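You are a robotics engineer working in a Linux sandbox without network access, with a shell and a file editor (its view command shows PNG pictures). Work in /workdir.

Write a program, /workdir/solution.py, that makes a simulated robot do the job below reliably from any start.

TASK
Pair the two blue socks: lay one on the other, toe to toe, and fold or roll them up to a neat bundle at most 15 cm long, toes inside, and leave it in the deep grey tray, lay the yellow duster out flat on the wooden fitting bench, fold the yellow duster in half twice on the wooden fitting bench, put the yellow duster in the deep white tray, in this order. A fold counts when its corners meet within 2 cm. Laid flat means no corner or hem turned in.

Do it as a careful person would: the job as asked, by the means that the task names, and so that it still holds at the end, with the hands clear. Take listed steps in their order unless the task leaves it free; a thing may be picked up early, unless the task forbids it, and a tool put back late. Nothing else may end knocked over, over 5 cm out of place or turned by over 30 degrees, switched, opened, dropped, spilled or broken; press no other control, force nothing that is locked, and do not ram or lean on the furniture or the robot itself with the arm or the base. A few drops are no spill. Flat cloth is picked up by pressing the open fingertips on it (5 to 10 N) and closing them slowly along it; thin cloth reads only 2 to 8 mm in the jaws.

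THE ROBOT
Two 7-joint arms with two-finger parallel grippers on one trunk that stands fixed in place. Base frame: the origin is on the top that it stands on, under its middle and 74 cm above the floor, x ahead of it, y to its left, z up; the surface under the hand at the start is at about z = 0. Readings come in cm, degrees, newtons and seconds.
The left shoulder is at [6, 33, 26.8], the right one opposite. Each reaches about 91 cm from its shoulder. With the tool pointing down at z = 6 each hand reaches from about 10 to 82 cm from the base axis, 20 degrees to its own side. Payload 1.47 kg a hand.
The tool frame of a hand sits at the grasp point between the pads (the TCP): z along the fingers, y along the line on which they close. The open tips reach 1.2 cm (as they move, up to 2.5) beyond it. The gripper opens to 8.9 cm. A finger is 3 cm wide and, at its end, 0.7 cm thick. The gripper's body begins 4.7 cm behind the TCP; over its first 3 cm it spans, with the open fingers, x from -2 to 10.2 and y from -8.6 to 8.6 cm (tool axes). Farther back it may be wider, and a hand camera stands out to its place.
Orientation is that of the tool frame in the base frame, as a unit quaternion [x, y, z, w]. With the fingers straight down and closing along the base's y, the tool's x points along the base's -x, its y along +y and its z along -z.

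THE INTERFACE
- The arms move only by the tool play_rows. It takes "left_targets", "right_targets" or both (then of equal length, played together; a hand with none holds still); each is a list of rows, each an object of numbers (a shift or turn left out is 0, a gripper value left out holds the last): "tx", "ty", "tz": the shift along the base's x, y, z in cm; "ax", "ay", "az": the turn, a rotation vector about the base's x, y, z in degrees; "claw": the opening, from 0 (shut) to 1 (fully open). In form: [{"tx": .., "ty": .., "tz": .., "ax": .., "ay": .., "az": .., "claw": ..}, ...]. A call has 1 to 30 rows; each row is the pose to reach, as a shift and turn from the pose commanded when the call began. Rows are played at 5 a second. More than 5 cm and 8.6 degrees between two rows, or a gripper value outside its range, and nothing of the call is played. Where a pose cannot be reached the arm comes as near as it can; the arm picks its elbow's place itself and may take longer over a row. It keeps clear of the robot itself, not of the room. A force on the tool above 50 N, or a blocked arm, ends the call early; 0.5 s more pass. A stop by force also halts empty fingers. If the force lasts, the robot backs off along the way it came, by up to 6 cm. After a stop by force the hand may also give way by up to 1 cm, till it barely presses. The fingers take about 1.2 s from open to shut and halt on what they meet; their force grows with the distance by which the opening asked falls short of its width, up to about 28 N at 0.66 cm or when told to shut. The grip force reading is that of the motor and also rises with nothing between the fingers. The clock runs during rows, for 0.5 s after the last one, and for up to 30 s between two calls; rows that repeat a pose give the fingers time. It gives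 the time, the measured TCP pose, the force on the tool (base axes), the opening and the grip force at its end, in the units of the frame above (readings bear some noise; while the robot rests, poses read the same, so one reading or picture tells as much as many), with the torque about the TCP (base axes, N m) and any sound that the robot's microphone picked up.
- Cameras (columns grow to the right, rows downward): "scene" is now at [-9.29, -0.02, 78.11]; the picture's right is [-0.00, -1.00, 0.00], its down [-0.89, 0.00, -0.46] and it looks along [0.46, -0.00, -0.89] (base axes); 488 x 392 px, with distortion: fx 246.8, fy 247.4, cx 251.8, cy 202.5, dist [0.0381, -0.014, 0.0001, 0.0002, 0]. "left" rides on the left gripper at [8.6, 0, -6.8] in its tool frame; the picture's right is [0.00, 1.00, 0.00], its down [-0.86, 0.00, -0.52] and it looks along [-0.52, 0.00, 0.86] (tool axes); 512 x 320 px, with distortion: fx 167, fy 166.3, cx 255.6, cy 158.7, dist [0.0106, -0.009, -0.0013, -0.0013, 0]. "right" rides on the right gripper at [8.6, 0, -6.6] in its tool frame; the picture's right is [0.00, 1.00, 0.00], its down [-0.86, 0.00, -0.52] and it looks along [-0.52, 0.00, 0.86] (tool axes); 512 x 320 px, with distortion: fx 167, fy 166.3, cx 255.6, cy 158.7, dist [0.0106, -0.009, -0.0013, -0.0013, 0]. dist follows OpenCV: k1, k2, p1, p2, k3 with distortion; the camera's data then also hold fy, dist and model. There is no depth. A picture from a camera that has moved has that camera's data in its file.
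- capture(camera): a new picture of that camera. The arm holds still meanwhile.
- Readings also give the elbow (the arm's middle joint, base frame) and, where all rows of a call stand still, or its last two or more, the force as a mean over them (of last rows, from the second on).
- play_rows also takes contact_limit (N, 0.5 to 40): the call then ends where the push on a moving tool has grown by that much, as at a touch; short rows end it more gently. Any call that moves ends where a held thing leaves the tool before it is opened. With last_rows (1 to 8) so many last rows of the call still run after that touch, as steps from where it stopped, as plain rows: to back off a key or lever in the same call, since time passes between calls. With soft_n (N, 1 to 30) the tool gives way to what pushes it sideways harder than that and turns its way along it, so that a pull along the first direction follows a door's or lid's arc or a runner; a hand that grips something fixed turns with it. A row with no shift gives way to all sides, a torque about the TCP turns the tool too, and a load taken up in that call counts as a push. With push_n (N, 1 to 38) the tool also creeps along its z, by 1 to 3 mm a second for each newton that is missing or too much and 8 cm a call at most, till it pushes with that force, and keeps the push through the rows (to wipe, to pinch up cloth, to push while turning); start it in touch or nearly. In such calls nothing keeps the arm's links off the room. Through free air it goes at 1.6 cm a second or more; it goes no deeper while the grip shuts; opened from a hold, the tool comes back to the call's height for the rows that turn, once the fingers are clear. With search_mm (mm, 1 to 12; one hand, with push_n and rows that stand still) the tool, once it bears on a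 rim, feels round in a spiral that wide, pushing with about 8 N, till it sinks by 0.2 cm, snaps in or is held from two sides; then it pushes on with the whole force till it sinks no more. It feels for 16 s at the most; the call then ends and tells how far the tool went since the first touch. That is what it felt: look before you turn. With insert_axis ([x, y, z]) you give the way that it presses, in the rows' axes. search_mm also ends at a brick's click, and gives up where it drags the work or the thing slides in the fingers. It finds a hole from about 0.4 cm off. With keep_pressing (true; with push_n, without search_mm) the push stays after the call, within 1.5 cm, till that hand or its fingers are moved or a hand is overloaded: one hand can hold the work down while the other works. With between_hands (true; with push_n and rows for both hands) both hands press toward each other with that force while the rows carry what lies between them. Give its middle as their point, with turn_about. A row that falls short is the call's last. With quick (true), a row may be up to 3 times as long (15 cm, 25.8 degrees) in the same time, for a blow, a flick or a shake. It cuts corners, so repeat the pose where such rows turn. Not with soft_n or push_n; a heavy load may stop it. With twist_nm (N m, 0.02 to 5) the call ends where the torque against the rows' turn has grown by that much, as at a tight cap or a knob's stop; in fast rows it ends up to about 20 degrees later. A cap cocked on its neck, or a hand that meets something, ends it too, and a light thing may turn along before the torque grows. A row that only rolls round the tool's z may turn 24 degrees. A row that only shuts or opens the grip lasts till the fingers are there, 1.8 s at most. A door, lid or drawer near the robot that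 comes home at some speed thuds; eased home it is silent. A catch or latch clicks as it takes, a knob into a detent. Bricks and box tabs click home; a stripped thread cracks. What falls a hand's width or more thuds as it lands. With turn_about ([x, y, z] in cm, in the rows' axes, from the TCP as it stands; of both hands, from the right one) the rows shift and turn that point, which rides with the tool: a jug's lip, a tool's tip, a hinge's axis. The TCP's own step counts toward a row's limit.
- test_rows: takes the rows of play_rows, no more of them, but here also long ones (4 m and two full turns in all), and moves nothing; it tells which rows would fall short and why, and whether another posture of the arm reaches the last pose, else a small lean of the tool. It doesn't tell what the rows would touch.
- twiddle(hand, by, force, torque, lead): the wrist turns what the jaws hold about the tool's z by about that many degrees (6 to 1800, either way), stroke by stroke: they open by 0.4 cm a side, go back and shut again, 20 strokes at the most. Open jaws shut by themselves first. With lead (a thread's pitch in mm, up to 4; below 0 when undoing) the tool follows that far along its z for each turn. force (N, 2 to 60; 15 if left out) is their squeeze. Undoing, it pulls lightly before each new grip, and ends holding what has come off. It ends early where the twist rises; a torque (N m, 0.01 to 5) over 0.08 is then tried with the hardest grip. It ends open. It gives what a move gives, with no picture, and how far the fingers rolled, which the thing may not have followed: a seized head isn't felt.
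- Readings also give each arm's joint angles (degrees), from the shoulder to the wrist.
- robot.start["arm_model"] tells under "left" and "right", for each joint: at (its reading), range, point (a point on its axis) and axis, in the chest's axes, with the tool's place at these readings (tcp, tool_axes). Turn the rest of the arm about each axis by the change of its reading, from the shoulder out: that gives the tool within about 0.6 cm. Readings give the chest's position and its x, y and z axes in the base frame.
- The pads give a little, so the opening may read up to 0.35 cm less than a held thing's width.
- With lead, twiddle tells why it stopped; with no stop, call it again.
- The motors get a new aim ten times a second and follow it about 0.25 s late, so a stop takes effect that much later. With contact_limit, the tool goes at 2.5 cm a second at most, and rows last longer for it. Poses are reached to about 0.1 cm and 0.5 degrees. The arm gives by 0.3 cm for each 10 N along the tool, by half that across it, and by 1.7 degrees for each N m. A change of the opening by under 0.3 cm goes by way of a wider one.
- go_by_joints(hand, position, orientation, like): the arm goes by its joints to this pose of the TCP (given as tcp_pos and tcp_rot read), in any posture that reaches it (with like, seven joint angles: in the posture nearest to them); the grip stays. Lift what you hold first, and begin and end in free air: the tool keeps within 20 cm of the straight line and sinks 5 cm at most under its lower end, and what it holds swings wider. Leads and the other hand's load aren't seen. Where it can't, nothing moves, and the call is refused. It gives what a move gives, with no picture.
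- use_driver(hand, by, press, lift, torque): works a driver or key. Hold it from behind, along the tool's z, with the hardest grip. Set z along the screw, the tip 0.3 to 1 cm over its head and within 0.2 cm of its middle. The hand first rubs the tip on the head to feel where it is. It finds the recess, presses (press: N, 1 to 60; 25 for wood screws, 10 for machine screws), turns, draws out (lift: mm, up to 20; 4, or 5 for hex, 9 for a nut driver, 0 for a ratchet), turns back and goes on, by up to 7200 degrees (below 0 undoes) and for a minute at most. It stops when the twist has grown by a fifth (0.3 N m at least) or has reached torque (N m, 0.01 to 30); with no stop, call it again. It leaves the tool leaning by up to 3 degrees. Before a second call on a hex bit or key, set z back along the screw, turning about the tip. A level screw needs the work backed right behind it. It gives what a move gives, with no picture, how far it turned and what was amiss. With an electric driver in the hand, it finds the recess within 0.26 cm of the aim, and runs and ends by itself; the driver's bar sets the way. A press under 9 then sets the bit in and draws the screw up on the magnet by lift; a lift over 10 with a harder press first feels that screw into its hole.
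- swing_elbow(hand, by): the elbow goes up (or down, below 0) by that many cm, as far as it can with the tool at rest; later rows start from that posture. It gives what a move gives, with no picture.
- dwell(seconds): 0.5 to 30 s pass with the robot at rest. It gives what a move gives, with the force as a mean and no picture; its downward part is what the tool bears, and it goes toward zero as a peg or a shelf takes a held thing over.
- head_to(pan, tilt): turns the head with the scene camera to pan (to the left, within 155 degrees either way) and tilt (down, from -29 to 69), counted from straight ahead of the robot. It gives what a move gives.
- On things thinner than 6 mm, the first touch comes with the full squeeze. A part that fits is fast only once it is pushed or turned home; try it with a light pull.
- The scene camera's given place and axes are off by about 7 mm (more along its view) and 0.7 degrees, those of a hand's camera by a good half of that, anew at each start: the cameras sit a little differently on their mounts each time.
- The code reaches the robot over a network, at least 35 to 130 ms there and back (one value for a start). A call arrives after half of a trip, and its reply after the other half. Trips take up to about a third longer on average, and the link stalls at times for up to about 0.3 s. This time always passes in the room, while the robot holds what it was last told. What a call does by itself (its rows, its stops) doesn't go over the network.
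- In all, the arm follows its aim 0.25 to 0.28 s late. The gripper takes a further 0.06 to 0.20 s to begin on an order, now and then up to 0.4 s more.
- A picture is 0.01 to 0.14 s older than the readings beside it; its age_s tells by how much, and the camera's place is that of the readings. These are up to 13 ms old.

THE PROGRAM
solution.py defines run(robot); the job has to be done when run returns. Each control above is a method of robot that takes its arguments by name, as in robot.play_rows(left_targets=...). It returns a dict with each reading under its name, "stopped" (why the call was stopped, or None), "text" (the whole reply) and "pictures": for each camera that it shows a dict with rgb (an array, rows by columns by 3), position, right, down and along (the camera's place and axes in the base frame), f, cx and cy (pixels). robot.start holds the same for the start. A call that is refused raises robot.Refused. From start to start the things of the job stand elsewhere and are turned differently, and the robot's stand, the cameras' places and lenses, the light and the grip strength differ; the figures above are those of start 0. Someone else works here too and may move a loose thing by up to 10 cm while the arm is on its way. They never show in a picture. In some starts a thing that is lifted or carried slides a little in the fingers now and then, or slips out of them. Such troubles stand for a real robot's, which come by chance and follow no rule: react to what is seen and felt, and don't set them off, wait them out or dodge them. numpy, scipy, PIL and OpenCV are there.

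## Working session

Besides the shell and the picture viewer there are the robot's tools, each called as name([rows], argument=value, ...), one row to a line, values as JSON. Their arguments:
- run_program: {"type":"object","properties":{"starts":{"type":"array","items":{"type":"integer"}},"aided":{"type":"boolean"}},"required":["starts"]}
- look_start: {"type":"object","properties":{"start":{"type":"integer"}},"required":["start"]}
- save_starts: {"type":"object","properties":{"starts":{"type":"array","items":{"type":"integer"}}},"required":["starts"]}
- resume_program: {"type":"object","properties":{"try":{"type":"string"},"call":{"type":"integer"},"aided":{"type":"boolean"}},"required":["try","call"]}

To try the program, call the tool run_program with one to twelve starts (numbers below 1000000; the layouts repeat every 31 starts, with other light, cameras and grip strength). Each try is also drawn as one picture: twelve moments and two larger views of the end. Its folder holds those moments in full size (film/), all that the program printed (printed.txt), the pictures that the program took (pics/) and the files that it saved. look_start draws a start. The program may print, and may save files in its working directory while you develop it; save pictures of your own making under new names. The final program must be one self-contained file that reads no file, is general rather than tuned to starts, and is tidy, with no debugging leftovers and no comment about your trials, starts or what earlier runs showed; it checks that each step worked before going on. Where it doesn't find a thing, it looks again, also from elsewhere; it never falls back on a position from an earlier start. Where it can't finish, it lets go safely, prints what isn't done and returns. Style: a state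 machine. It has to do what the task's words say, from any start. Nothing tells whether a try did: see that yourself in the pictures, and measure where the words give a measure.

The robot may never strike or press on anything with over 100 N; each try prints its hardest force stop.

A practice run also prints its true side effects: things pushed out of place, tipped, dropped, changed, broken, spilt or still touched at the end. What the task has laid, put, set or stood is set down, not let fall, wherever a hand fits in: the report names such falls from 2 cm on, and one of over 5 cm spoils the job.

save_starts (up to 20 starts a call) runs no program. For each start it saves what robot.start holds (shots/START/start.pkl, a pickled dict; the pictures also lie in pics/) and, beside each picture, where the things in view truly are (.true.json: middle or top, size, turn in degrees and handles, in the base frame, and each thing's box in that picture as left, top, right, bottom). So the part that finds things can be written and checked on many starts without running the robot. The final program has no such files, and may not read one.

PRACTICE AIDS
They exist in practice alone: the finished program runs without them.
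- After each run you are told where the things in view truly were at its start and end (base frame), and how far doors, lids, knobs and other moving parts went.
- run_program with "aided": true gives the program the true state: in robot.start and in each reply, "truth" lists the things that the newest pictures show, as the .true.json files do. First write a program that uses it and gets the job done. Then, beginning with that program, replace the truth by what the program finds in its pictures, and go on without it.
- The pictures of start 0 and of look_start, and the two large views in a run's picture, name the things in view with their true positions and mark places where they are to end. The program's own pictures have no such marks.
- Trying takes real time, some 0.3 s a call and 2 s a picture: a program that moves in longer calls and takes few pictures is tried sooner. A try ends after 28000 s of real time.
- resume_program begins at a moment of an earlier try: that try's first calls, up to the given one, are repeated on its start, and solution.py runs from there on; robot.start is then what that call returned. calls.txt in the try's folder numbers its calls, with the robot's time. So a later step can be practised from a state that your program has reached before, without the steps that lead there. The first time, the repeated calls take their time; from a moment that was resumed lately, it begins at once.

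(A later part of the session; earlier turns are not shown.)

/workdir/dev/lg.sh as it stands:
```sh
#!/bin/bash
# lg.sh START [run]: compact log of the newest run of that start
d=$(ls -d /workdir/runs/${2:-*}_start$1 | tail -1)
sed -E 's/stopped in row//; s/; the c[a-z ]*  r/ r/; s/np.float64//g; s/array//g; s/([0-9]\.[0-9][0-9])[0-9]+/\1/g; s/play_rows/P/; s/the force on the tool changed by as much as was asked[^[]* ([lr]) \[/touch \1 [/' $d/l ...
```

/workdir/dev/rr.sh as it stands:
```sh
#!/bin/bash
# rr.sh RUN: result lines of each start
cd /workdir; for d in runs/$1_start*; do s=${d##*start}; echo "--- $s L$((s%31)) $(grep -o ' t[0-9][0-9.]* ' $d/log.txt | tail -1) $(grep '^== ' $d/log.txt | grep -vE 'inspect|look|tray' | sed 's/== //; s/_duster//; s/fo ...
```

run_program(starts=[656,651,652,655,658,659,660,662,665,666,669,670], aided=true)

```text
start 656: the program ran to its end; ended at 396 s after 187 calls; force stops 0; side effects: cloth tray was pushed out of place; picture: runs/044_start656/film.png
truly, at the start (base frame, cm): deep grey tray top [45.9, 58.1, 0.4], turned -135.0 degrees; blue sock middle [73.3, 45.0, 0.3], its own corners (two of the hem, then the upper outer ends) [[63.6, 60.9, 0.6], [66.9, 39.5, 0.2], [88.1, 32.3, 0.3], [90.0, 39.6, 0.6]], the middle of its top edge [72.1, 47.8, 0.2], 100% lying open; blue sock middle [65.0, 36.7, 0.3], its own corners (two of the hem, then the upper outer ends) [[55.3, 52.6, 0.6], [58.6, 31.2, 0.2], [79.8, 24.0, 0.3], [81.8, 31.3, 0.6]], the middle of its top edge [63.8, 39.5, 0.2], 100% lying open; yellow duster middle [66.2, 15.0, 1.9], its own corners [[77.2, 12.9, 1.5], [69.1, 5.9, 0.3], [54.4, 18.4, 0.5], [76.2, 19.2, 1.5]], 30% lying open; wooden fitting bench top [27.6, 7.1,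 0.0], turned -135.0 degrees; deep white tray top [36.6, 14.0, 0.4], turned -48.0 degrees; deep grey tray middle [45.9, 58.1, 2.3], turned -135.0 degrees; deep white tray middle [36.6, 14.0, 2.3], turned -48.0 degrees
truly, at the end (base frame, cm): deep grey tray top [44.4, 59.6, 0.4], turned -134.0 degrees; blue sock middle [73.7, 43.8, 0.3], its own corners (two of the hem, then the upper outer ends) [[64.2, 58.8, 0.4], [67.7, 38.0, 0.1], [88.8, 32.3, 0.2], [90.4, 39.6, 0.6]], the middle of its top edge [71.9, 46.4, 0.7], 100% lying open; blue sock middle [64.7, 37.5, 0.8], its own corners (two of the hem, then the upper outer ends) [[55.8, 51.3, 1.7], [62.4, 33.7, 2.1], [72.0, 23.1, 0.3], [66.2, 25.5, 0.8]], the middle of its top edge [64.0, 40.9, 0.1], 69% lying open; yellow duster middle [22.9, -13.0, 0.4], its own corners [[26.1, -32.7, 0.3], [42.9, -10.5, 0.3], [19.1, 6.6, 0.7], [8.2, -16.9, 0.5]], 97% lying open; wooden fitting bench top [27.6, 7.1, 0.0], turned -135.0 degrees
Not done: laying the duster out flat; folding the duster in half; folding it in half again; putting it in the white tray.

start 651: the program ran to its end; ended at 205 s after 96 calls; force stops 0; side effects: none; picture: runs/044_start651/film.png
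truly, at the start (base frame, cm): blue sock middle [40.0, 58.6, 0.3], its own corners (two of the hem, then the upper outer ends) [[21.9, 63.0, 0.6], [39.4, 50.2, 0.2], [59.4, 60.1, 0.3], [55.7, 66.7, 0.6]], the middle of its top edge [37.2, 59.8, 0.2], 100% lying open; blue sock middle [40.0, 46.9, 0.3], its own corners (two of the hem, then the upper outer ends) [[21.9, 51.3, 0.6], [39.4, 38.5, 0.2], [59.4, 48.4, 0.3], [55.7, 55.0, 0.6]], the middle of its top edge [37.2, 48.1, 0.2], 100% lying open; yellow duster middle [56.2, 32.4, 1.9], its own corners [[65.4, 38.7, 1.5], [64.7, 28.0, 0.3], [45.4, 26.5, 0.5], [60.3, 42.5, 1.5]], 30% lying open; wooden fitting bench top [34.5, -0.5, 0.0], turned -90.0 degrees; deep white tray top [25.5, 9.8, 0.4], turned -34.0 degrees; deep white tray middle [25.5, 9.8, 2.3], turned -34.0 degrees; deep grey tray middle [7.2, 54.9, 2.3], turned -92.0 degrees
truly, at the end (base frame, cm): deep grey tray top [7.2, 54.9, 0.4], turned -92.0 degrees; blue sock middle [40.0, 58.6, 0.3], its own corners (two of the hem, then the upper outer ends) [[21.9, 63.0, 0.6], [39.4, 50.2, 0.2], [59.4, 60.1, 0.3], [55.7, 66.7, 0.6]], the middle of its top edge [37.2, 59.8, 0.2], 100% lying open; blue sock middle [40.0, 46.9, 0.3], its own corners (two of the hem, then the upper outer ends) [[21.9, 51.3, 0.6], [39.4, 38.5, 0.2], [59.4, 48.4, 0.3], [55.7, 55.0, 0.6]], the middle of its top edge [37.2, 48.1, 0.2], 100% lying open; yellow duster middle [25.6, 9.3, 1.7], its own corners [[34.4, 10.6, 0.7], [34.1, 9.8, 3.0], [34.5, 11.6, 1.8], [34.8, 11.5, 1.1]], 27% lying open; wooden fitting bench top [34.5, -0.5, 0.0], turned -90.0 degrees; deep white tray top [25.5, 9.8, 0.4], turned -34.0 degrees; deep white tray middle [25.5, 9.8, 2.3], turned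 -34.0 degrees
The job is done.

start 652: the program ran to its end; ended at 252 s after 113 calls; force stops 0; side effects: none; picture: runs/044_start652/film.png
truly, at the start (base frame, cm): blue sock middle [40.0, 78.7, 0.3], its own corners (two of the hem, then the upper outer ends) [[21.9, 83.0, 0.6], [39.3, 70.2, 0.2], [59.4, 80.1, 0.3], [55.6, 86.7, 0.6]], the middle of its top edge [37.2, 79.8, 0.2], 100% lying open; blue sock middle [40.0, 67.0, 0.3], its own corners (two of the hem, then the upper outer ends) [[21.9, 71.3, 0.6], [39.3, 58.5, 0.2], [59.4, 68.4, 0.3], [55.6, 75.0, 0.6]], the middle of its top edge [37.2, 68.1, 0.2], 100% lying open; yellow duster middle [56.2, 52.5, 1.9], its own corners [[65.4, 58.7, 1.5], [64.6, 48.0, 0.3], [45.4, 46.5, 0.5], [60.3, 62.5, 1.5]], 30% lying open; wooden fitting bench top [34.5, 19.5, 0.0], turned -90.0 degrees; deep white tray top [30.2, 33.6, 0.4], turned 82.0 degrees; deep white tray middle [30.2, 33.6, 2.3], turned 82.0 degrees; deep grey tray middle [11.0, 69.5, 2.3], turned -88.0 degrees
truly, at the end (base frame, cm): deep grey tray top [11.0, 69.5, 0.4], turned -88.0 degrees; blue sock middle [40.0, 78.7, 0.3], its own corners (two of the hem, then the upper outer ends) [[21.9, 83.0, 0.6], [39.3, 70.2, 0.2], [59.4, 80.1, 0.3], [55.6, 86.7, 0.6]], the middle of its top edge [37.2, 79.8, 0.2], 100% lying open; blue sock middle [40.0, 67.0, 0.3], its own corners (two of the hem, then the upper outer ends) [[21.9, 71.3, 0.6], [39.3, 58.5, 0.2], [59.4, 68.4, 0.3], [55.6, 75.0, 0.6]], the middle of its top edge [37.2, 68.1, 0.2], 100% lying open; yellow duster middle [30.5, 32.8, 1.6], its own corners [[38.2, 38.3, 2.8], [36.9, 39.8, 1.2], [36.6, 39.6, 0.7], [37.0, 38.0, 0.7]], 27% lying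 open; wooden fitting bench top [34.5, 19.5, 0.0], turned -90.0 degrees; deep white tray top [30.2, 33.6, 0.4], turned 82.0 degrees; deep white tray middle [30.2, 33.6, 2.3], turned 82.0 degrees; deep grey tray middle [11.0, 69.5, 2.3], turned -88.0 degrees
The job is done.

start 655: the program ran to its end; ended at 244 s after 118 calls; force stops 0; side effects: none; picture: runs/044_start655/film.png
truly, at the start (base frame, cm): blue sock middle [40.0, 58.7, 0.3], its own corners (two of the hem, then the upper outer ends) [[21.9, 63.0, 0.6], [39.3, 50.2, 0.2], [59.4, 60.1, 0.3], [55.6, 66.7, 0.6]], the middle of its top edge [37.2, 59.8, 0.2], 100% lying open; blue sock middle [40.0, 47.0, 0.3], its own corners (two of the hem, then the upper outer ends) [[21.9, 51.3, 0.6], [39.3, 38.5, 0.2], [59.4, 48.4, 0.3], [55.6, 55.0, 0.6]], the middle of its top edge [37.2, 48.1, 0.2], 100% lying open; yellow duster middle [56.2, 32.5, 1.9], its own corners [[65.4, 38.7, 1.5], [64.6, 28.0, 0.3], [45.4, 26.5, 0.5], [60.3, 42.5, 1.5]], 30% lying open; wooden fitting bench top [34.5, -0.5, 0.0], turned -90.0 degrees; deep white tray top [21.3, 16.4, 0.4], turned 8.0 degrees; deep white tray middle [21.3, 16.4, 2.3], turned 8.0 degrees
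truly, at the end (base frame, cm): blue sock middle [40.0, 58.7, 0.3], its own corners (two of the hem, then the upper outer ends) [[21.9, 63.0, 0.6], [39.3, 50.2, 0.2], [59.4, 60.1, 0.3], [55.6, 66.7, 0.6]], the middle of its top edge [37.2, 59.8, 0.2], 100% lying open; blue sock middle [40.0, 47.0, 0.3], its own corners (two of the hem, then the upper outer ends) [[21.9, 51.3, 0.6], [39.3, 38.5, 0.2], [59.4, 48.4, 0.3], [55.6, 55.0, 0.6]], the middle of its top edge [37.2, 48.1, 0.2], 100% lying open; yellow duster middle [21.8, 16.1, 1.6], its own corners [[16.0, 8.5, 1.5], [16.8, 7.6, 0.7], [18.2, 8.5, 1.0], [17.3, 9.1, 0.7]], 28% lying open; wooden fitting bench top [34.5, -0.5, 0.0], turned -90.0 degrees; deep white tray top [21.3, 16.4, 0.4], turned 8.0 degrees; deep white tray middle [21.3, 16.4, 2.3], turned 8.0 degrees
The job is done.

start 658: the program ran to its end; ended at 288 s after 125 calls; force stops 0; side effects: none; picture: runs/044_start658/film.png
truly, at the start (base frame, cm): blue sock middle [40.0, 58.6, 0.3], its own corners (two of the hem, then the upper outer ends) [[21.9, 63.0, 0.6], [39.4, 50.2, 0.2], [59.4, 60.1, 0.3], [55.7, 66.7, 0.6]], the middle of its top edge [37.2, 59.8, 0.2], 100% lying open; blue sock middle [40.0, 46.9, 0.3], its own corners (two of the hem, then the upper outer ends) [[21.9, 51.3, 0.6], [39.4, 38.5, 0.2], [59.4, 48.4, 0.3], [55.7, 55.0, 0.6]], the middle of its top edge [37.2, 48.1, 0.2], 100% lying open; yellow duster middle [56.2, 32.4, 1.9], its own corners [[65.4, 38.7, 1.5], [64.7, 28.0, 0.3], [45.4, 26.5, 0.5], [60.3, 42.5, 1.5]], 30% lying open; wooden fitting bench top [34.5, -0.5, 0.0], turned -90.0 degrees; deep white tray top [16.5, 13.0, 0.4], turned 88.0 degrees; deep white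 tray middle [16.5, 13.0, 2.3], turned 88.0 degrees; deep grey tray middle [11.6, 51.8, 2.3], turned -89.0 degrees
truly, at the end (base frame, cm): deep grey tray top [11.6, 51.8, 0.4], turned -89.0 degrees; blue sock middle [40.0, 58.6, 0.3], its own corners (two of the hem, then the upper outer ends) [[21.9, 63.0, 0.6], [39.4, 50.2, 0.2], [59.4, 60.1, 0.3], [55.7, 66.7, 0.6]], the middle of its top edge [37.2, 59.8, 0.2], 100% lying open; blue sock middle [40.0, 46.9, 0.3], its own corners (two of the hem, then the upper outer ends) [[21.9, 51.3, 0.5], [39.4, 38.5, 0.2], [59.4, 48.4, 0.2], [55.7, 55.0, 0.6]], the middle of its top edge [37.2, 48.1, 0.2], 100% lying open; yellow duster middle [17.6, 11.8, 1.8], its own corners [[10.4, 6.2, 2.3], [10.9, 5.0, 1.6], [11.6, 4.9, 1.1], [12.0, 5.4, 0.7]], 27% lying open; wooden fitting bench top [34.5, -0.5, 0.0], turned -90.0 degrees; deep white tray top [16.5, 13.0, 0.4], turned 88.0 degrees; deep white tray middle [16.5, 13.0, 2.3], turned 88.0 degrees
The job is done.

start 659: the program ran to its end; ended at 195 s after 95 calls; force stops 0; side effects: none; picture: runs/044_start659/film.png
truly, at the start (base frame, cm): blue sock middle [40.0, 58.6, 0.3], its own corners (two of the hem, then the upper outer ends) [[21.9, 63.0, 0.6], [39.4, 50.2, 0.2], [59.4, 60.1, 0.3], [55.7, 66.7, 0.6]], the middle of its top edge [37.2, 59.8, 0.2], 100% lying open; blue sock middle [40.0, 46.9, 0.3], its own corners (two of the hem, then the upper outer ends) [[21.9, 51.3, 0.6], [39.4, 38.5, 0.2], [59.4, 48.4, 0.3], [55.7, 55.0, 0.6]], the middle of its top edge [37.2, 48.1, 0.2], 100% lying open; yellow duster middle [56.2, 32.4, 1.9], its own corners [[65.4, 38.7, 1.5], [64.7, 28.0, 0.3], [45.4, 26.5, 0.5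], [60.3, 42.5, 1.5]], 30% lying open; wooden fitting bench top [34.5, -0.5, 0.0], turned -90.0 degrees; deep white tray top [23.7, 15.4, 0.4], turned -98.0 degrees; deep white tray middle [23.7, 15.4, 2.3], turned -98.0 degrees; deep grey tray middle [9.8, 53.5, 2.3], turned -98.0 degrees
truly, at the end (base frame, cm): deep grey tray top [9.8, 53.5, 0.4], turned -98.0 degrees; blue sock middle [40.0, 58.6, 0.3], its own corners (two of the hem, then the upper outer ends) [[21.9, 63.0, 0.6], [39.4, 50.2, 0.2], [59.4, 60.1, 0.3], [55.7, 66.7, 0.6]], the middle of its top edge [37.2, 59.8, 0.2], 100% lying open; blue sock middle [40.0, 46.9, 0.3], its own corners (two of the hem, then the upper outer ends) [[21.9, 51.3, 0.6], [39.4, 38.5, 0.2], [59.4, 48.4, 0.3], [55.7, 55.0, 0.6]], the middle of its top edge [37.2, 48.1, 0.2], 100% lying open; yellow duster middle [24.3, 14.8, 1.7], its own corners [[16.6, 9.0, 0.7], [16.3, 9.4, 1.2], [17.1, 10.5, 2.7], [18.3, 9.6, 0.7]], 26% lying open; wooden fitting bench top [34.5, -0.5, 0.0], turned -90.0 degrees; deep white tray top [23.7, 15.4, 0.4], turned -98.0 degrees; deep white tray middle [23.7, 15.4, 2.3], turned -98.0 degrees; deep grey tray middle [9.8, 53.5, 2.3], turned -98.0 degrees
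The job is done.

start 660: the program ran to its end; ended at 204 s after 95 calls; force stops 0; side effects: none; picture: runs/044_start660/film.png
truly, at the start (base frame, cm): blue sock middle [40.0, 58.6, 0.3], its own corners (two of the hem, then the upper outer ends) [[21.9, 63.0, 0.6], [39.4, 50.2, 0.2], [59.4, 60.1, 0.3], [55.7, 66.7, 0.6]], the middle of its top edge [37.2, 59.8, 0.2], 100% lying open; blue sock middle [40.0, 46.9, 0.3], its own corners (two of the hem, then the upper outer ends) [[21.9, 51.3, 0.6], [39.4, 38.5, 0.2], [59.4, 48.4, 0.3], [55.7, 55.0, 0.6]], the middle of its top edge [37.2, 48.1, 0.2], 100% lying open; yellow duster middle [56.2, 32.4, 1.9], its own corners [[65.4, 38.7, 1.5], [64.7, 28.0, 0.3], [45.4, 26.5, 0.5], [60.3, 42.5, 1.5]], 30% lying open; wooden fitting bench top [34.5, -0.5, 0.0], turned -90.0 degrees; deep white tray top [24.0, 18.1, 0.4], turned -77.0 degrees; deep white tray middle [24.0, 18.1, 2.3], turned -77.0 degrees; deep grey tray middle [8.5, 52.5, 2.3], turned -78.0 degrees
truly, at the end (base frame, cm): deep grey tray top [8.5, 52.5, 0.4], turned -78.0 degrees; blue sock middle [40.0, 58.6, 0.3], its own corners (two of the hem, then the upper outer ends) [[21.9, 63.0, 0.6], [39.4, 50.2, 0.2], [59.4, 60.1, 0.3], [55.7, 66.7, 0.6]], the middle of its top edge [37.2, 59.8, 0.2], 100% lying open; blue sock middle [40.0, 46.9, 0.3], its own corners (two of the hem, then the upper outer ends) [[21.9, 51.3, 0.6], [39.4, 38.5, 0.2], [59.4, 48.4, 0.3], [55.7, 55.0, 0.6]], the middle of its top edge [37.2, 48.1, 0.2], 100% lying open; yellow duster middle [24.0, 17.7, 1.7], its own corners [[20.3, 9.4, 2.0], [20.3, 9.2, 1.2], [19.5, 10.0, 0.7], [19.3, 10.6, 2.6]], 26% lying open; wooden fitting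 bench top [34.5, -0.5, 0.0], turned -90.0 degrees; deep white tray top [24.0, 18.1, 0.4], turned -77.0 degrees; deep white tray middle [24.0, 18.1, 2.3], turned -77.0 degrees
The job is done.

start 662: the program ran to its end; ended at 200 s after 95 calls; force stops 0; side effects: none; picture: runs/044_start662/film.png
truly, at the start (base frame, cm): blue sock middle [40.0, 58.6, 0.3], its own corners (two of the hem, then the upper outer ends) [[21.9, 63.0, 0.6], [39.4, 50.2, 0.2], [59.4, 60.1, 0.3], [55.7, 66.7, 0.6]], the middle of its top edge [37.2, 59.8, 0.2], 100% lying open; blue sock middle [40.0, 46.9, 0.3], its own corners (two of the hem, then the upper outer ends) [[21.9, 51.3, 0.6], [39.4, 38.5, 0.2], [59.4, 48.4, 0.3], [55.7, 55.0, 0.6]], the middle of its top edge [37.2, 48.1, 0.2], 100% lying open; yellow duster middle [56.2, 32.4, 1.9], its own corners [[65.4, 38.7, 1.5], [64.7, 28.0, 0.3], [45.4, 26.5, 0.5], [60.3, 42.5, 1.5]], 30% lying open; wooden fitting bench top [34.5, -0.5, 0.0], turned -90.0 degrees; deep white tray top [22.3, 17.4, 0.4], turned -98.0 degrees; deep white tray middle [22.3, 17.4, 2.3], turned -98.0 degrees; deep grey tray middle [8.3, 51.4, 2.3], turned -90.0 degrees
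truly, at the end (base frame, cm): blue sock middle [40.0, 58.6, 0.3], its own corners (two of the hem, then the upper outer ends) [[21.9, 63.0, 0.6], [39.4, 50.2, 0.2], [59.4, 60.1, 0.3], [55.7, 66.7, 0.6]], the middle of its top edge [37.2, 59.8, 0.2], 100% lying open; blue sock middle [40.0, 46.9, 0.3], its own corners (two of the hem, then the upper outer ends) [[21.9, 51.3, 0.6], [39.4, 38.5, 0.2], [59.4, 48.4, 0.3], [55.7, 55.0, 0.6]], the middle of its top edge [37.2, 48.1, 0.2], 100% lying open; yellow duster middle [22.7, 17.1, 1.8], its own corners [[15.5, 11.2, 2.1], [16.0, 11.6, 1.2], [16.2, 12.2, 0.7], [15.1, 12.5, 3.6]], 26% lying open; wooden fitting bench top [34.5, -0.5, 0.0], turned -90.0 degrees; deep white tray top [22.3, 17.4, 0.4], turned -98.0 degrees; deep white tray middle [22.3, 17.4, 2.3], turned -98.0 degrees
The job is done.

start 665: the program ran to its end; ended at 214 s after 98 calls; force stops 0; side effects: none; picture: runs/044_start665/film.png
truly, at the start (base frame, cm): blue sock middle [40.0, 78.7, 0.3], its own corners (two of the hem, then the upper outer ends) [[21.9, 83.0, 0.6], [39.3, 70.2, 0.2], [59.4, 80.1, 0.3], [55.6, 86.7, 0.6]], the middle of its top edge [37.2, 79.8, 0.2], 100% lying open; blue sock middle [40.0, 67.0, 0.3], its own corners (two of the hem, then the upper outer ends) [[21.9, 71.3, 0.6], [39.3, 58.5, 0.2], [59.4, 68.4, 0.3], [55.6, 75.0, 0.6]], the middle of its top edge [37.2, 68.1, 0.2], 100% lying open; yellow duster middle [56.2, 52.5, 1.9], its own corners [[65.4, 58.7, 1.5], [64.6, 48.0, 0.3], [45.4, 46.5, 0.5], [60.3, 62.5, 1.5]], 30% lying open; wooden fitting bench top [34.5, 19.5, 0.0], turned -90.0 degrees; deep white tray top [26.2, 43.6, 0.4], turned -78.0 degrees; deep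 white tray middle [26.2, 43.6, 2.3], turned -78.0 degrees
truly, at the end (base frame, cm): deep grey tray top [8.3, 72.0, 0.4], turned -92.0 degrees; blue sock middle [40.0, 78.7, 0.3], its own corners (two of the hem, then the upper outer ends) [[21.9, 83.0, 0.6], [39.3, 70.2, 0.2], [59.4, 80.1, 0.3], [55.6, 86.7, 0.6]], the middle of its top edge [37.2, 79.8, 0.2], 100% lying open; blue sock middle [40.0, 67.0, 0.3], its own corners (two of the hem, then the upper outer ends) [[21.9, 71.3, 0.6], [39.3, 58.5, 0.2], [59.4, 68.4, 0.3], [55.6, 75.0, 0.6]], the middle of its top edge [37.2, 68.1, 0.2], 100% lying open; yellow duster middle [25.6, 43.3, 1.7], its own corners [[34.1, 38.5, 1.2], [32.6, 37.7, 1.7], [33.1, 38.9, 3.3], [34.0, 39.7, 0.7]], 26% lying open; wooden fitting bench top [34.5, 19.5, 0.0], turned -90.0 degrees; deep white tray top [26.2, 43.6, 0.4], turned -78.0 degrees; deep white tray middle [26.2, 43.6, 2.3], turned -78.0 degrees
The job is done.

start 666: the program ran to its end; ended at 255 s after 128 calls; force stops 0; side effects: none; picture: runs/044_start666/film.png
truly, at the start (base frame, cm): blue sock middle [40.0, 58.7, 0.3], its own corners (two of the hem, then the upper outer ends) [[21.9, 63.0, 0.6], [39.3, 50.2, 0.2], [59.4, 60.1, 0.3], [55.6, 66.7, 0.6]], the middle of its top edge [37.2, 59.8, 0.2], 100% lying open; blue sock middle [40.0, 47.0, 0.3], its own corners (two of the hem, then the upper outer ends) [[21.9, 51.3, 0.6], [39.3, 38.5, 0.2], [59.4, 48.4, 0.3], [55.6, 55.0, 0.6]], the middle of its top edge [37.2, 48.1, 0.2], 100% lying open; yellow duster middle [56.2, 32.5, 1.9], its own corners [[65.4, 38.7, 1.5], [64.6, 28.0, 0.3], [45.4, 26.5, 0.5], [60.3, 42.5, 1.5]], 30% lying open; wooden fitting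 bench top [34.5, -0.5, 0.0], turned -90.0 degrees; deep white tray top [28.8, 19.9, 0.4], turned -138.0 degrees; deep white tray middle [28.8, 19.9, 2.3], turned -138.0 degrees; deep grey tray middle [8.9, 53.7, 2.3], turned -94.0 degrees
truly, at the end (base frame, cm): deep grey tray top [8.9, 53.7, 0.4], turned -94.0 degrees; blue sock middle [40.0, 58.7, 0.3], its own corners (two of the hem, then the upper outer ends) [[21.9, 63.0, 0.6], [39.3, 50.2, 0.2], [59.4, 60.1, 0.3], [55.6, 66.7, 0.6]], the middle of its top edge [37.2, 59.8, 0.2], 100% lying open; blue sock middle [40.0, 47.0, 0.3], its own corners (two of the hem, then the upper outer ends) [[21.9, 51.3, 0.6], [39.3, 38.5, 0.2], [59.4, 48.4, 0.3], [55.6, 55.0, 0.6]], the middle of its top edge [37.2, 48.1, 0.2], 100% lying open; yellow duster middle [29.2, 19.4, 1.8], its own corners [[29.8, 27.6, 0.7], [29.9, 28.3, 3.0], [29.6, 28.5, 1.6], [28.9, 29.2, 1.0]], 27% lying open; wooden fitting bench top [34.5, -0.5, 0.0], turned -90.0 degrees; deep white tray top [28.8, 20.0, 0.4], turned -138.0 degrees; deep white tray middle [28.8, 20.0, 2.3], turned -138.0 degrees; deep grey tray middle [8.9, 53.7, 2.3], turned -94.0 degrees
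The job is done.

start 669: the program ran to its end; ended at 219 s after 106 calls; force stops 0; side effects: none; picture: runs/044_start669/film.png
truly, at the start (base frame, cm): blue sock middle [40.0, 58.6, 0.3], its own corners (two of the hem, then the upper outer ends) [[21.9, 63.0, 0.6], [39.4, 50.2, 0.2], [59.4, 60.1, 0.3], [55.7, 66.7, 0.6]], the middle of its top edge [37.2, 59.8, 0.2], 100% lying open; blue sock middle [40.0, 46.9, 0.3], its own corners (two of the hem, then the upper outer ends) [[21.9, 51.3, 0.6], [39.4, 38.5, 0.2], [59.4, 48.4, 0.3], [55.7, 55.0, 0.6]], the middle of its top edge [37.2, 48.1, 0.2], 100% lying open; yellow duster middle [56.2, 32.4, 1.9], its own corners [[65.4, 38.7, 1.5], [64.7, 28.0, 0.3], [45.4, 26.5, 0.5], [60.3, 42.5, 1.5]], 30% lying open; wooden fitting bench top [34.5, -0.5, 0.0], turned -90.0 degrees; deep white tray top [29.5, 19.6, 0.4], turned -48.0 degrees; deep white tray middle [29.5, 19.6, 2.3], turned -48.0 degrees; deep grey tray middle [9.0, 53.8, 2.3], turned -91.0 degrees
truly, at the end (base frame, cm): deep grey tray top [9.0, 53.8, 0.4], turned -91.0 degrees; blue sock middle [40.0, 58.6, 0.3], its own corners (two of the hem, then the upper outer ends) [[21.9, 63.0, 0.6], [39.4, 50.2, 0.2], [59.4, 60.1, 0.3], [55.7, 66.7, 0.6]], the middle of its top edge [37.2, 59.8, 0.2], 100% lying open; blue sock middle [40.0, 46.9, 0.3], its own corners (two of the hem, then the upper outer ends) [[21.9, 51.3, 0.6], [39.4, 38.5, 0.2], [59.4, 48.4, 0.3], [55.7, 55.0, 0.6]], the middle of its top edge [37.2, 48.1, 0.2], 100% lying open; yellow duster middle [29.2, 20.6, 1.8], its own corners [[30.4, 11.4, 1.6], [30.0, 11.6, 1.0], [29.3, 11.7, 0.7], [28.8, 11.9, 2.5]], 27% lying open; wooden fitting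 bench top [34.5, -0.5, 0.0], turned -90.0 degrees; deep white tray top [29.5, 19.6, 0.4], turned -48.0 degrees; deep white tray middle [29.5, 19.6, 2.3], turned -48.0 degrees
The job is done.

start 670: the program ran to its end; ended at 250 s after 112 calls; force stops 0; side effects: none; picture: runs/044_start670/film.png
truly, at the start (base frame, cm): blue sock middle [40.0, 58.6, 0.3], its own corners (two of the hem, then the upper outer ends) [[21.9, 63.0, 0.6], [39.4, 50.2, 0.2], [59.4, 60.1, 0.3], [55.7, 66.7, 0.6]], the middle of its top edge [37.2, 59.8, 0.2], 100% lying open; blue sock middle [40.0, 46.9, 0.3], its own corners (two of the hem, then the upper outer ends) [[21.9, 51.3, 0.6], [39.4, 38.5, 0.2], [59.4, 48.4, 0.3], [55.7, 55.0, 0.6]], the middle of its top edge [37.2, 48.1, 0.2], 100% lying open; yellow duster middle [56.2, 32.4, 1.9], its own corners [[65.4, 38.7, 1.5], [64.7, 28.0, 0.3], [45.4, 26.5, 0.5], [60.3, 42.5, 1.5]], 30% lying open; wooden fitting bench top [34.5, -0.5, 0.0], turned -90.0 degrees; deep white tray top [30.3, 21.4, 0.4], turned -123.0 degrees; deep white tray middle [30.3, 21.4, 2.3], turned -123.0 degrees
truly, at the end (base frame, cm): deep grey tray top [6.7, 53.6, 0.4], turned -86.0 degrees; blue sock middle [40.0, 58.6, 0.3], its own corners (two of the hem, then the upper outer ends) [[21.9, 63.0, 0.6], [39.4, 50.2, 0.2], [59.4, 60.1, 0.3], [55.7, 66.7, 0.6]], the middle of its top edge [37.2, 59.8, 0.2], 100% lying open; blue sock middle [40.0, 46.9, 0.3], its own corners (two of the hem, then the upper outer ends) [[21.9, 51.3, 0.6], [39.4, 38.5, 0.2], [59.4, 48.4, 0.3], [55.7, 55.0, 0.6]], the middle of its top edge [37.2, 48.1, 0.2], 100% lying open; yellow duster middle [30.4, 21.3, 1.6], its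 own corners [[30.4, 29.4, 0.7], [29.6, 29.8, 2.9], [29.2, 30.9, 1.3], [28.6, 31.2, 0.8]], 28% lying open; wooden fitting bench top [34.5, -0.5, 0.0], turned -90.0 degrees; deep white tray top [30.3, 21.4, 0.4], turned -123.0 degrees; deep white tray middle [30.3, 21.4, 2.3], turned -123.0 degrees; deep grey tray middle [6.7, 53.6, 2.3], turned -86.0 degrees
The job is done.
```

```bash
cd /workdir; dev/rr.sh 044 'PIN' | cut -c1-130; python dev/t_dec.py 044 | cut -c1-170
```

```text
--- 651 L0  t205.3  drag spread half quarter stow 
PIN z2.16 F1.4 w0.80 wide8.8 tilt10
PINL open u 1.0,0.8,-0.8 v -0.1,-0.2,-0.2 z 0.3,0.8,2.0,2.6 F0.2
R fold S m1.8 u 1.0,0.8,-0.8 v -0.1,-0.2,-0.2 z 0.3,0.8,2.0,2.6 top 4.0 size 15.3,15.1 area 221
R stow S m1.8 u 1.0,0.9,-0.8 v -0.2,-0.5,0.2 z 0.7,1.1,1.8,3.0 top 3.7 size 14.9,15.2 area 213
--- 652 L1  t251.8  drag spread spread half quarter stow 
PIN z1.97 F3.0 w0.91 wide8.8 tilt10
PINL open u 0.6,0.5,-6.2 v -0.5,0.1,-0.0 z 0.3,0.5,1.2,4.6 F0.2
R fold L m7.0 u 0.7,0.6,-6.2 v -0.5,0.2,0.1 z 0.3,0.5,1.2,4.7 top 5.1 size 16.0,15.0 area 226
R stow L m2.1 u 1.5,1.8,0.5 v -0.6,-0.4,1.1 z 0.7,0.7,1.2,2.8 top 4.9 size 16.4,14.3 area 223
--- 655 L4  t244.1  drag spread spread half quarter stow 
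PIN z2.22 F2.9 w1.17 wide8.8 tilt10
PINL open u 0.9,0.2,0.1 v 0.6,-1.0,1.1 z 0.3,0.6,0.8,2.0 F-0.1
R fold L m2.0 u 0.1,1.0,0.2 v -1.0,0.5,1.1 z 0.3,0.8,0.6,2.0 top 3.4 size 16.1,15.3 area 233
R stow L m2.2 u 0.8,1.4,0.3 v -0.8,0.8,1.4 z 0.7,1.0,0.7,1.5 top 3.6 size 16.2,15.4 area 233
--- 656 L5  t395.6  drag spread spread drag drag spread peel drag drag spread 
SETBACK the left hand fell short
SETBACK the left hand holds nothing
--- 658 L7  t288.0  drag drag spread spread half quarter stow 
SETBACK stopped in row 3 (left hand): the held thing left the tool; the commanded pose is now the measured one
PIN z2.39 F3.4 w0.81 wide8.8 tilt10
PINL open u 1.2,0.4,-0.4 v -0.4,0.7,0.9 z 0.3,0.8,1.1,2.5 F-0.0
R fold L m2.1 u 1.2,0.4,-0.4 v -0.4,0.7,0.9 z 0.3,0.8,1.1,2.5 top 3.9 size 15.9,15.1 area 229
R stow L m1.8 u 0.5,0.4,-0.8 v 0.4,1.1,1.6 z 0.7,1.1,1.6,2.3 top 4.3 size 15.1,15.0 area 215
--- 659 L8  t195.1  drag spread half quarter stow 
PIN z2.71 F1.5 w1.03 wide8.8 tilt10
PINL open u 1.5,1.5,0.3 v 0.3,0.4,-1.0 z 0.3,0.7,1.3,2.1 F-0.4
R fold S m1.8 u 1.5,1.5,0.3 v 0.3,0.4,-1.0 z 0.3,0.7,1.3,2.1 top 3.8 size 15.3,15.7 area 229
R stow S m2.0 u 1.5,1.9,1.4 v 0.9,0.6,-0.6 z 0.7,0.7,1.2,2.7 top 3.7 size 15.2,15.3 area 216
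--- 660 L9  t204.3  drag spread half quarter stow 
PIN z2.35 F2.3 w1.08 wide8.8 tilt10
PINL open u 0.8,0.6,-0.6 v -0.2,-0.2,0.1 z 0.3,1.0,1.6,2.0 F-0.3
R fold S m1.4 u 0.8,0.6,-0.5 v -0.2,-0.2,0.1 z 0.3,1.0,1.5,2.0 top 4.0 size 15.0,15.3 area 223
R stow S m1.7 u 1.0,0.8,-0.6 v -0.5,-0.6,0.0 z 0.7,1.2,2.0,2.6 top 3.4 size 14.7,15.3 area 211
--- 662 L11  t200.4  drag spread half quarter stow 
PIN z2.50 F3.4 w0.93 wide8.8 tilt10
PINL open u 0.9,1.3,-0.2 v 0.4,0.8,0.7 z 0.3,0.9,1.4,2.2 F0.3
R fold S m1.5 u 0.9,1.3,-0.1 v 0.4,0.8,0.7 z 0.3,0.9,1.4,2.2 top 3.8 size 15.5,15.6 area 232
R stow S m1.4 u 0.6,1.1,-0.1 v 0.1,0.5,1.1 z 0.7,1.2,2.1,3.6 top 3.9 size 15.3,15.5 area 220
--- 665 L14  t213.3  drag spread half quarter stow 
PIN z2.35 F1.9 w0.93 wide8.8 tilt10
PINL open u 0.8,0.7,-0.5 v 0.0,-1.0,-0.8 z 0.5,1.0,1.5,2.4 F0.2
R fold S m1.5 u 0.8,0.7,-0.4 v 0.1,-1.0,-0.8 z 0.5,1.0,1.5,2.4 top 4.0 size 14.9,15.5 area 223
R stow S m2.4 u 1.2,1.7,0.6 v -0.1,-1.8,-1.0 z 0.7,1.2,1.7,3.3 top 4.1 size 14.7,15.8 area 216
--- 666 L15  t254.4  drag drag spread spread half quarter stow 
SETBACK stopped in row 3 (left hand): the held thing left the tool; the commanded pose is now the measured one
PIN z1.54 F2.8 w1.56 wide8.8 tilt10
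PINL open u 1.4,0.5,-0.1 v 0.3,0.2,-0.3 z 0.3,1.0,1.6,2.5 F1.8
R fold S m1.7 u 1.4,0.5,-0.2 v 0.2,0.2,-0.4 z 0.3,1.0,1.6,2.5 top 3.4 size 15.2,15.6 area 222
R stow S m1.8 u 1.8,0.8,0.5 v 0.4,0.5,0.5 z 0.7,1.0,1.6,3.0 top 3.9 size 15.2,15.5 area 217
--- 669 L18  t218.4  drag spread half quarter stow 
PIN z2.37 F3.7 w1.09 wide8.8 tilt10
PINL open u 0.5,0.8,-0.8 v -0.2,-0.2,-0.3 z 0.3,0.8,1.4,2.0 F-0.3
R fold S m1.5 u 0.5,0.8,-0.8 v -0.2,-0.2,-0.3 z 0.3,0.8,1.4,2.0 top 4.2 size 15.3,15.2 area 224
R stow S m1.7 u 0.6,1.0,-0.5 v -0.4,-0.5,0.2 z 0.7,1.0,1.6,2.5 top 3.6 size 15.0,15.5 area 220
--- 670 L19  t249.4  drag spread spread half quarter stow 
PIN z2.32 F1.2 w0.75 wide8.8 tilt10
PINL open u 1.6,0.9,-0.3 v 0.2,0.5,-0.6 z 0.3,0.8,1.4,2.5 F-0.2
R fold S m2.1 u 1.6,0.8,-0.3 v 0.2,0.6,-0.7 z 0.3,0.8,1.4,2.5 top 3.8 size 15.2,15.7 area 222
R stow S m2.5 u 2.5,1.9,0.9 v 0.4,0.5,-0.1 z 0.7,0.8,1.3,2.9 top 3.5 size 15.6,15.4 area 223
044 651 [ 0.0  0.0  0.0  0.8 -0.2  0.2 -0.1 23.2 -9.0 -5.7  8.0 -6.6  7.9 -6.7  8.0  2.6  2.0  2.3  7.1  1.4  0.8 -1.3  1.8]
044 652 [  0.0   0.0   0.0  -0.1   0.7  -6.2  -0.3 -23.6  -9.0   6.7   7.1  -0.3   7.2   5.9   7.5   1.2   4.6   2.3   5.9   1.0   0.9   0.6   7.0]
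044 655 [  0.0   0.0   0.0   0.2  -1.0  -0.9   0.5 -14.7 -20.6   9.5   4.5   7.8   4.3   8.7   3.8   2.0   0.8   2.3   7.0   1.2   1.2  -0.4   2.0]
044 658 [  0.0   0.0   0.0   0.6  -0.6  -1.0   0.8   4.7 -25.1   3.7   9.2   2.4   9.3   3.3   8.5   2.5   0.8   2.3   5.6   1.1   0.8   0.3   2.1]
044 659 [  0.0   0.0   0.0   0.1  -0.0  -0.2   1.0 -23.2  -4.7  10.2  -3.1   8.5  -2.7   8.8  -3.6   1.3   2.1   2.3   5.7   1.2   1.0   0.8   1.8]
044 660 [  0.0   0.0   0.0   0.6  -0.1  -1.3   0.1 -20.8 -11.8   4.2   9.0   3.6   9.0   5.0   9.0   1.6   2.0   2.3   7.1   1.3   1.1  -0.2   1.4]
044 662 [  0.0   0.0   0.0   0.4   0.3  -0.0   0.8 -23.4  -3.0   8.5   6.2   7.5   6.7   7.5   6.0   1.4   2.2   2.3   7.2   0.9   0.9   1.2   1.5]
044 665 [  0.0   0.0   0.0   0.1  -1.1  -0.4  -0.8 -20.9 -10.9   6.3   8.9   5.1   7.9   5.5   8.7   1.5   2.4   2.3   6.5   1.0   0.9   0.4   1.5]
044 666 [  0.0   0.0   0.0  -0.3   0.4   1.2  -1.1  18.7 -15.9  -2.1   9.2  -2.0   8.8  -3.3  10.0   1.6   2.5   2.3   4.8   1.5   1.5  -0.5   1.7]
044 669 [  0.0   0.0   0.0   0.2   0.0  -0.7  -0.3 -21.4  -9.5   6.1   8.5   4.8   8.3   5.5   8.7   1.4   2.0   2.3   5.4   1.3   1.1   1.6   1.5]
044 670 [ 0.0  0.0  0.0  0.5  0.4  0.5 -0.7 24.3 -3.2 -8.0 -4.1 -9.0 -4.2 -9.5 -3.6  2.5  1.4  2.3  5.9  0.8  0.8  0.7  2.1]
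dL1u v dL2u | sk1 u v | sk2 u v | pick u v | tgt u v | L3 u v | L4 u v | z2 z3 touch F w w Frel m
[  0.00   0.00   0.00   0.28  -0.10  -0.81  -0.03  -7.02 -11.14   3.57   5.75   1.98   5.67   2.79   5.71   1.78   2.07   2.32   6.20   1.16   0.99   0.29   2.22]
[  0.00   0.00   0.00   0.33   0.54   1.85   0.67  19.40   6.67   5.86   4.63   5.57   4.51   6.04   4.67   0.50   0.97   0.01   0.78   0.21   0.19   0.79   1.52]
L3u [  nan   nan   nan -0.24 -0.42 -0.09  0.57 -0.85 -0.15  0.95  0.12  1.00  0.14  0.95  0.05 -0.61 -0.10  0.08  0.18  0.04  0.31  0.39 -0.19]
L4u [  nan   nan   nan -0.28 -0.32 -0.39  0.55 -0.93 -0.15  1.00  0.16  0.95  0.19  1.00  0.10 -0.68  0.12  0.07  0.18 -0.03  0.21  0.41  0.11]
L3v [  nan   nan   nan -0.04 -0.20 -0.19 -0.16 -0.14 -0.50  0.13  1.00  0.14  1.00  0.19  0.99 -0.12  0.19 -0.03  0.09  0.47  0.27 -0.25  0.03]
L4v [  nan   nan   nan -0.10 -0.16 -0.18 -0.30 -0.08 -0.47  0.05  0.99  0.05  0.99  0.10  1.00 -0.13  0.23 -0.03  0.04  0.47  0.30 -0.26  0.04]
numpy/lib/_function_base_impl.py:3065: RuntimeWarning: invalid value encountered in divide
  c /= stddev[:, None]
numpy/lib/_function_base_impl.py:3066: RuntimeWarning: invalid value encountered in divide
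  c /= stddev[None, :]
```

```bash
cd /workdir; ls runs/044_start652/pics | grep png | tail -14; W=150 dev/lg.sh 652 044 | sed -n '/== fold_in_quarter/,/== stow_duster/p' | grep -v "^T " | tail -32; W=170 dev/lg.sh 656 044 | grep -E "^==|SETBACK|SPREAD|SEEN" | tr '\n' ';' | cut -c1-2500
```

```text
073_right.png
078_left.png
079_right.png
083_left.png
084_right.png
098_left.png
103_right.png
105_right.png
107_right.png
117_right.png
121_right.png
126_left.png
134_left.png
141_left.png
     T blue [[21.9, 83.0, 0.6], [39.3, 70.2, 0.2], [59.4, 80.1, 0.3], [55.6, 86.7, 0.6]] top 1.0 open 1.0
     T blue [[21.9, 71.3, 0.6], [39.3, 58.5, 0.2], [59.4, 68.4, 0.3], [55.6, 75.0, 0.6]] top 1.0 open 1.0
     T yell [[64.4, -7.7, 0.3], [63.5, -6.8, 2.1], [47.0, 16.7, 0.9], [47.7, 16.4, 0.3]] top 2.1 open 0.52
[85] P 4 r2 t190.1   r [56.76,-10.14,3.45] F[-0.1,-1.0,-0.1] w7.86 g0.1 E[24,-25,49] J[23,32,2,108,-1,41,-10] M[0.0,-0.01,-0.01]
[86] P 6 r5 t191.9  6 (right hand): touch r [56.84,-10.14,2.32] F[-0.8,-0.1,2.8] w7.87 g1.2 E[25,-25,49] J[22,33,2,107,-1,40,-10] M[0.07,0.03,-0.02]
[87] P 3 r6 t193.1   r [56.78,-10.08,1.89] F[-0.7,1.2,5.9] w7.96 g2.3 E[25,-26,48] J[20,34,4,107,2,40,-14] M[0.19,0.17,-0.02]
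[88] P 22 r30 t199.0   r [55.32,-7.74,2.89] F[0.3,0.0,6.5] w1.01 g27.2 E[26,-27,48] J[14,34,10,105,10,44,-21] M[0.03,0.01,0.04]
HELD 1.01
[89] P 15 r20 t202.7   r [45.51,6.89,5.6] F[-0.4,-0.2,0.6] w0.89 g23.9 E[20,-20,49] J[38,30,8,106,-6,44,14] M[0.03,0.06,0.04]
[90] P 9 r11 t204.9  7 (right hand): touch r [45.6,7.01,4.4] F[-0.4,1.2,3.0] w0.91 g24.0 E[21,-20,49] J[38,32,8,106,-6,43,14] M[0.04,0.06,0.02]
PIN z1.97 F3.0 w0.91 wide8.8 tilt10
[91] P 15 r15 t208.5   r [43.51,9.86,3.85] F[1.1,-0.8,0.6] w8.82 g0.4 E[22,-21,48] J[33,33,14,106,3,40,8] M[-0.02,-0.04,0.03]
[92] capture  r2 t  right
     T blue [[21.9, 83.0, 0.6], [39.3, 70.2, 0.2], [59.4, 80.1, 0.3], [55.6, 86.7, 0.6]] top 1.0 open 1.0
     T blue [[21.9, 71.3, 0.6], [39.3, 58.5, 0.2], [59.4, 68.4, 0.3], [55.6, 75.0, 0.6]] top 1.0 open 1.0
     T yell [[51.3, 11.2, 4.6], [47.5, 16.8, 1.2], [46.9, 16.5, 0.5], [47.7, 16.3, 0.3]] top 5.1 open 0.28
PINL open u 0.6,0.5,-6.2 v -0.5,0.1,-0.0 z 0.3,0.5,1.2,4.6 F0.2
[93] P 7 r7 t210.7   r [43.29,10.07,12.93] F[-0.9,-1.1,0.2] w8.82 g0.2 E[19,-22,51] J[40,25,11,101,-6,55,18] M[0.0,0.01,-0.01]
CPU 0.3
== inspect_duster2
[94] P 1 r1 t211.6   r [43.32,10.09,12.95] F[-0.8,-0.5,0.2] w8.82 g0.0 E[19,-22,51] J[40,25,11,100,-6,55,18] M[0.01,0.02,-0.02]
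[95] go_by_joints  r2 t213.0   r [41.22,1.34,27.65] F[-0.4,0.0,0.6] w8.82 g0.0 E[7,-32,56] J[40,-7,4,120,0,53,0] M[-0.02,0.01,0.0]
     like [44, -7, 0, 120, 0, 53, 0]
[96] capture  r1 t  right
     T blue [[21.9, 83.0, 0.6], [39.3, 70.2, 0.2], [59.4, 80.1, 0.3], [55.6, 86.7, 0.6]] top 1.0 open 1.0
     T blue [[21.9, 71.3, 0.6], [39.3, 58.5, 0.2], [59.4, 68.4, 0.3], [55.6, 75.0, 0.6]] top 1.0 open 1.0
     T yell [[51.3, 11.1, 4.7], [47.5, 16.8, 1.2], [46.9, 16.5, 0.5], [47.7, 16.2, 0.3]] top 5.1 open 0.28
AX ([46.4, 6.9], 124.1, 125.3, 35.3, 29.4, 13.8)
SEEN [(226, [16.0, 15.0], 20.3)]
CPU 0.2
R fold L m7.0 u 0.7,0.6,-6.2 v -0.5,0.2,0.1 z 0.3,0.5,1.2,4.7 top 5.1 size 16.0,15.0 area 226
== stow_duster
== inspect_duster0;SEEN [(256, [22.8, 18.2], 23.7)];== drag_duster;== inspect_duster0;SEEN [(425, [26.3, 22.9], 30.4)];SPREAD [58. 33.] 135.0 30.0;== spread_duster;SETBACK the left hand fell short;== inspect_duster0;SEEN [(709, [28.1, 27.6], 37.6)];SPREAD [68. 27.] -37.50 30.0;== spread_duster;== inspect_duster0;SEEN [(812, [29.5, 28.0], 39.4)];== drag_duster;== inspect_duster0;SEEN [(420, [35.9, 19.7], 37.4)];== drag_duster;== inspect_duster0;SEEN [(417, [36.1, 18.4], 37.2)];SPREAD [58. 33.] 135.0 30.0;== spread_duster;== inspect_duster0;SEEN [(391, [37.5, 16.1], 37.6)];== peel_duster;== inspect_duster0;SEEN [(387, [28.3, 16.9], 28.8)];== drag_duster;SETBACK the left hand holds nothing;== inspect_duster0;SEEN [(385, [28.1, 17.1], 28.7)];== drag_duster;== inspect_duster0;SEEN [(440, [26.2, 20.3], 26.9)];SPREAD [ 26. -13.] 150.0 30.0;== spread_duster;== inspect_duster0;SEEN [(785, [29.4, 28.1], 39.3)];SPREAD [68. 27.] -30.00 30.0;
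```

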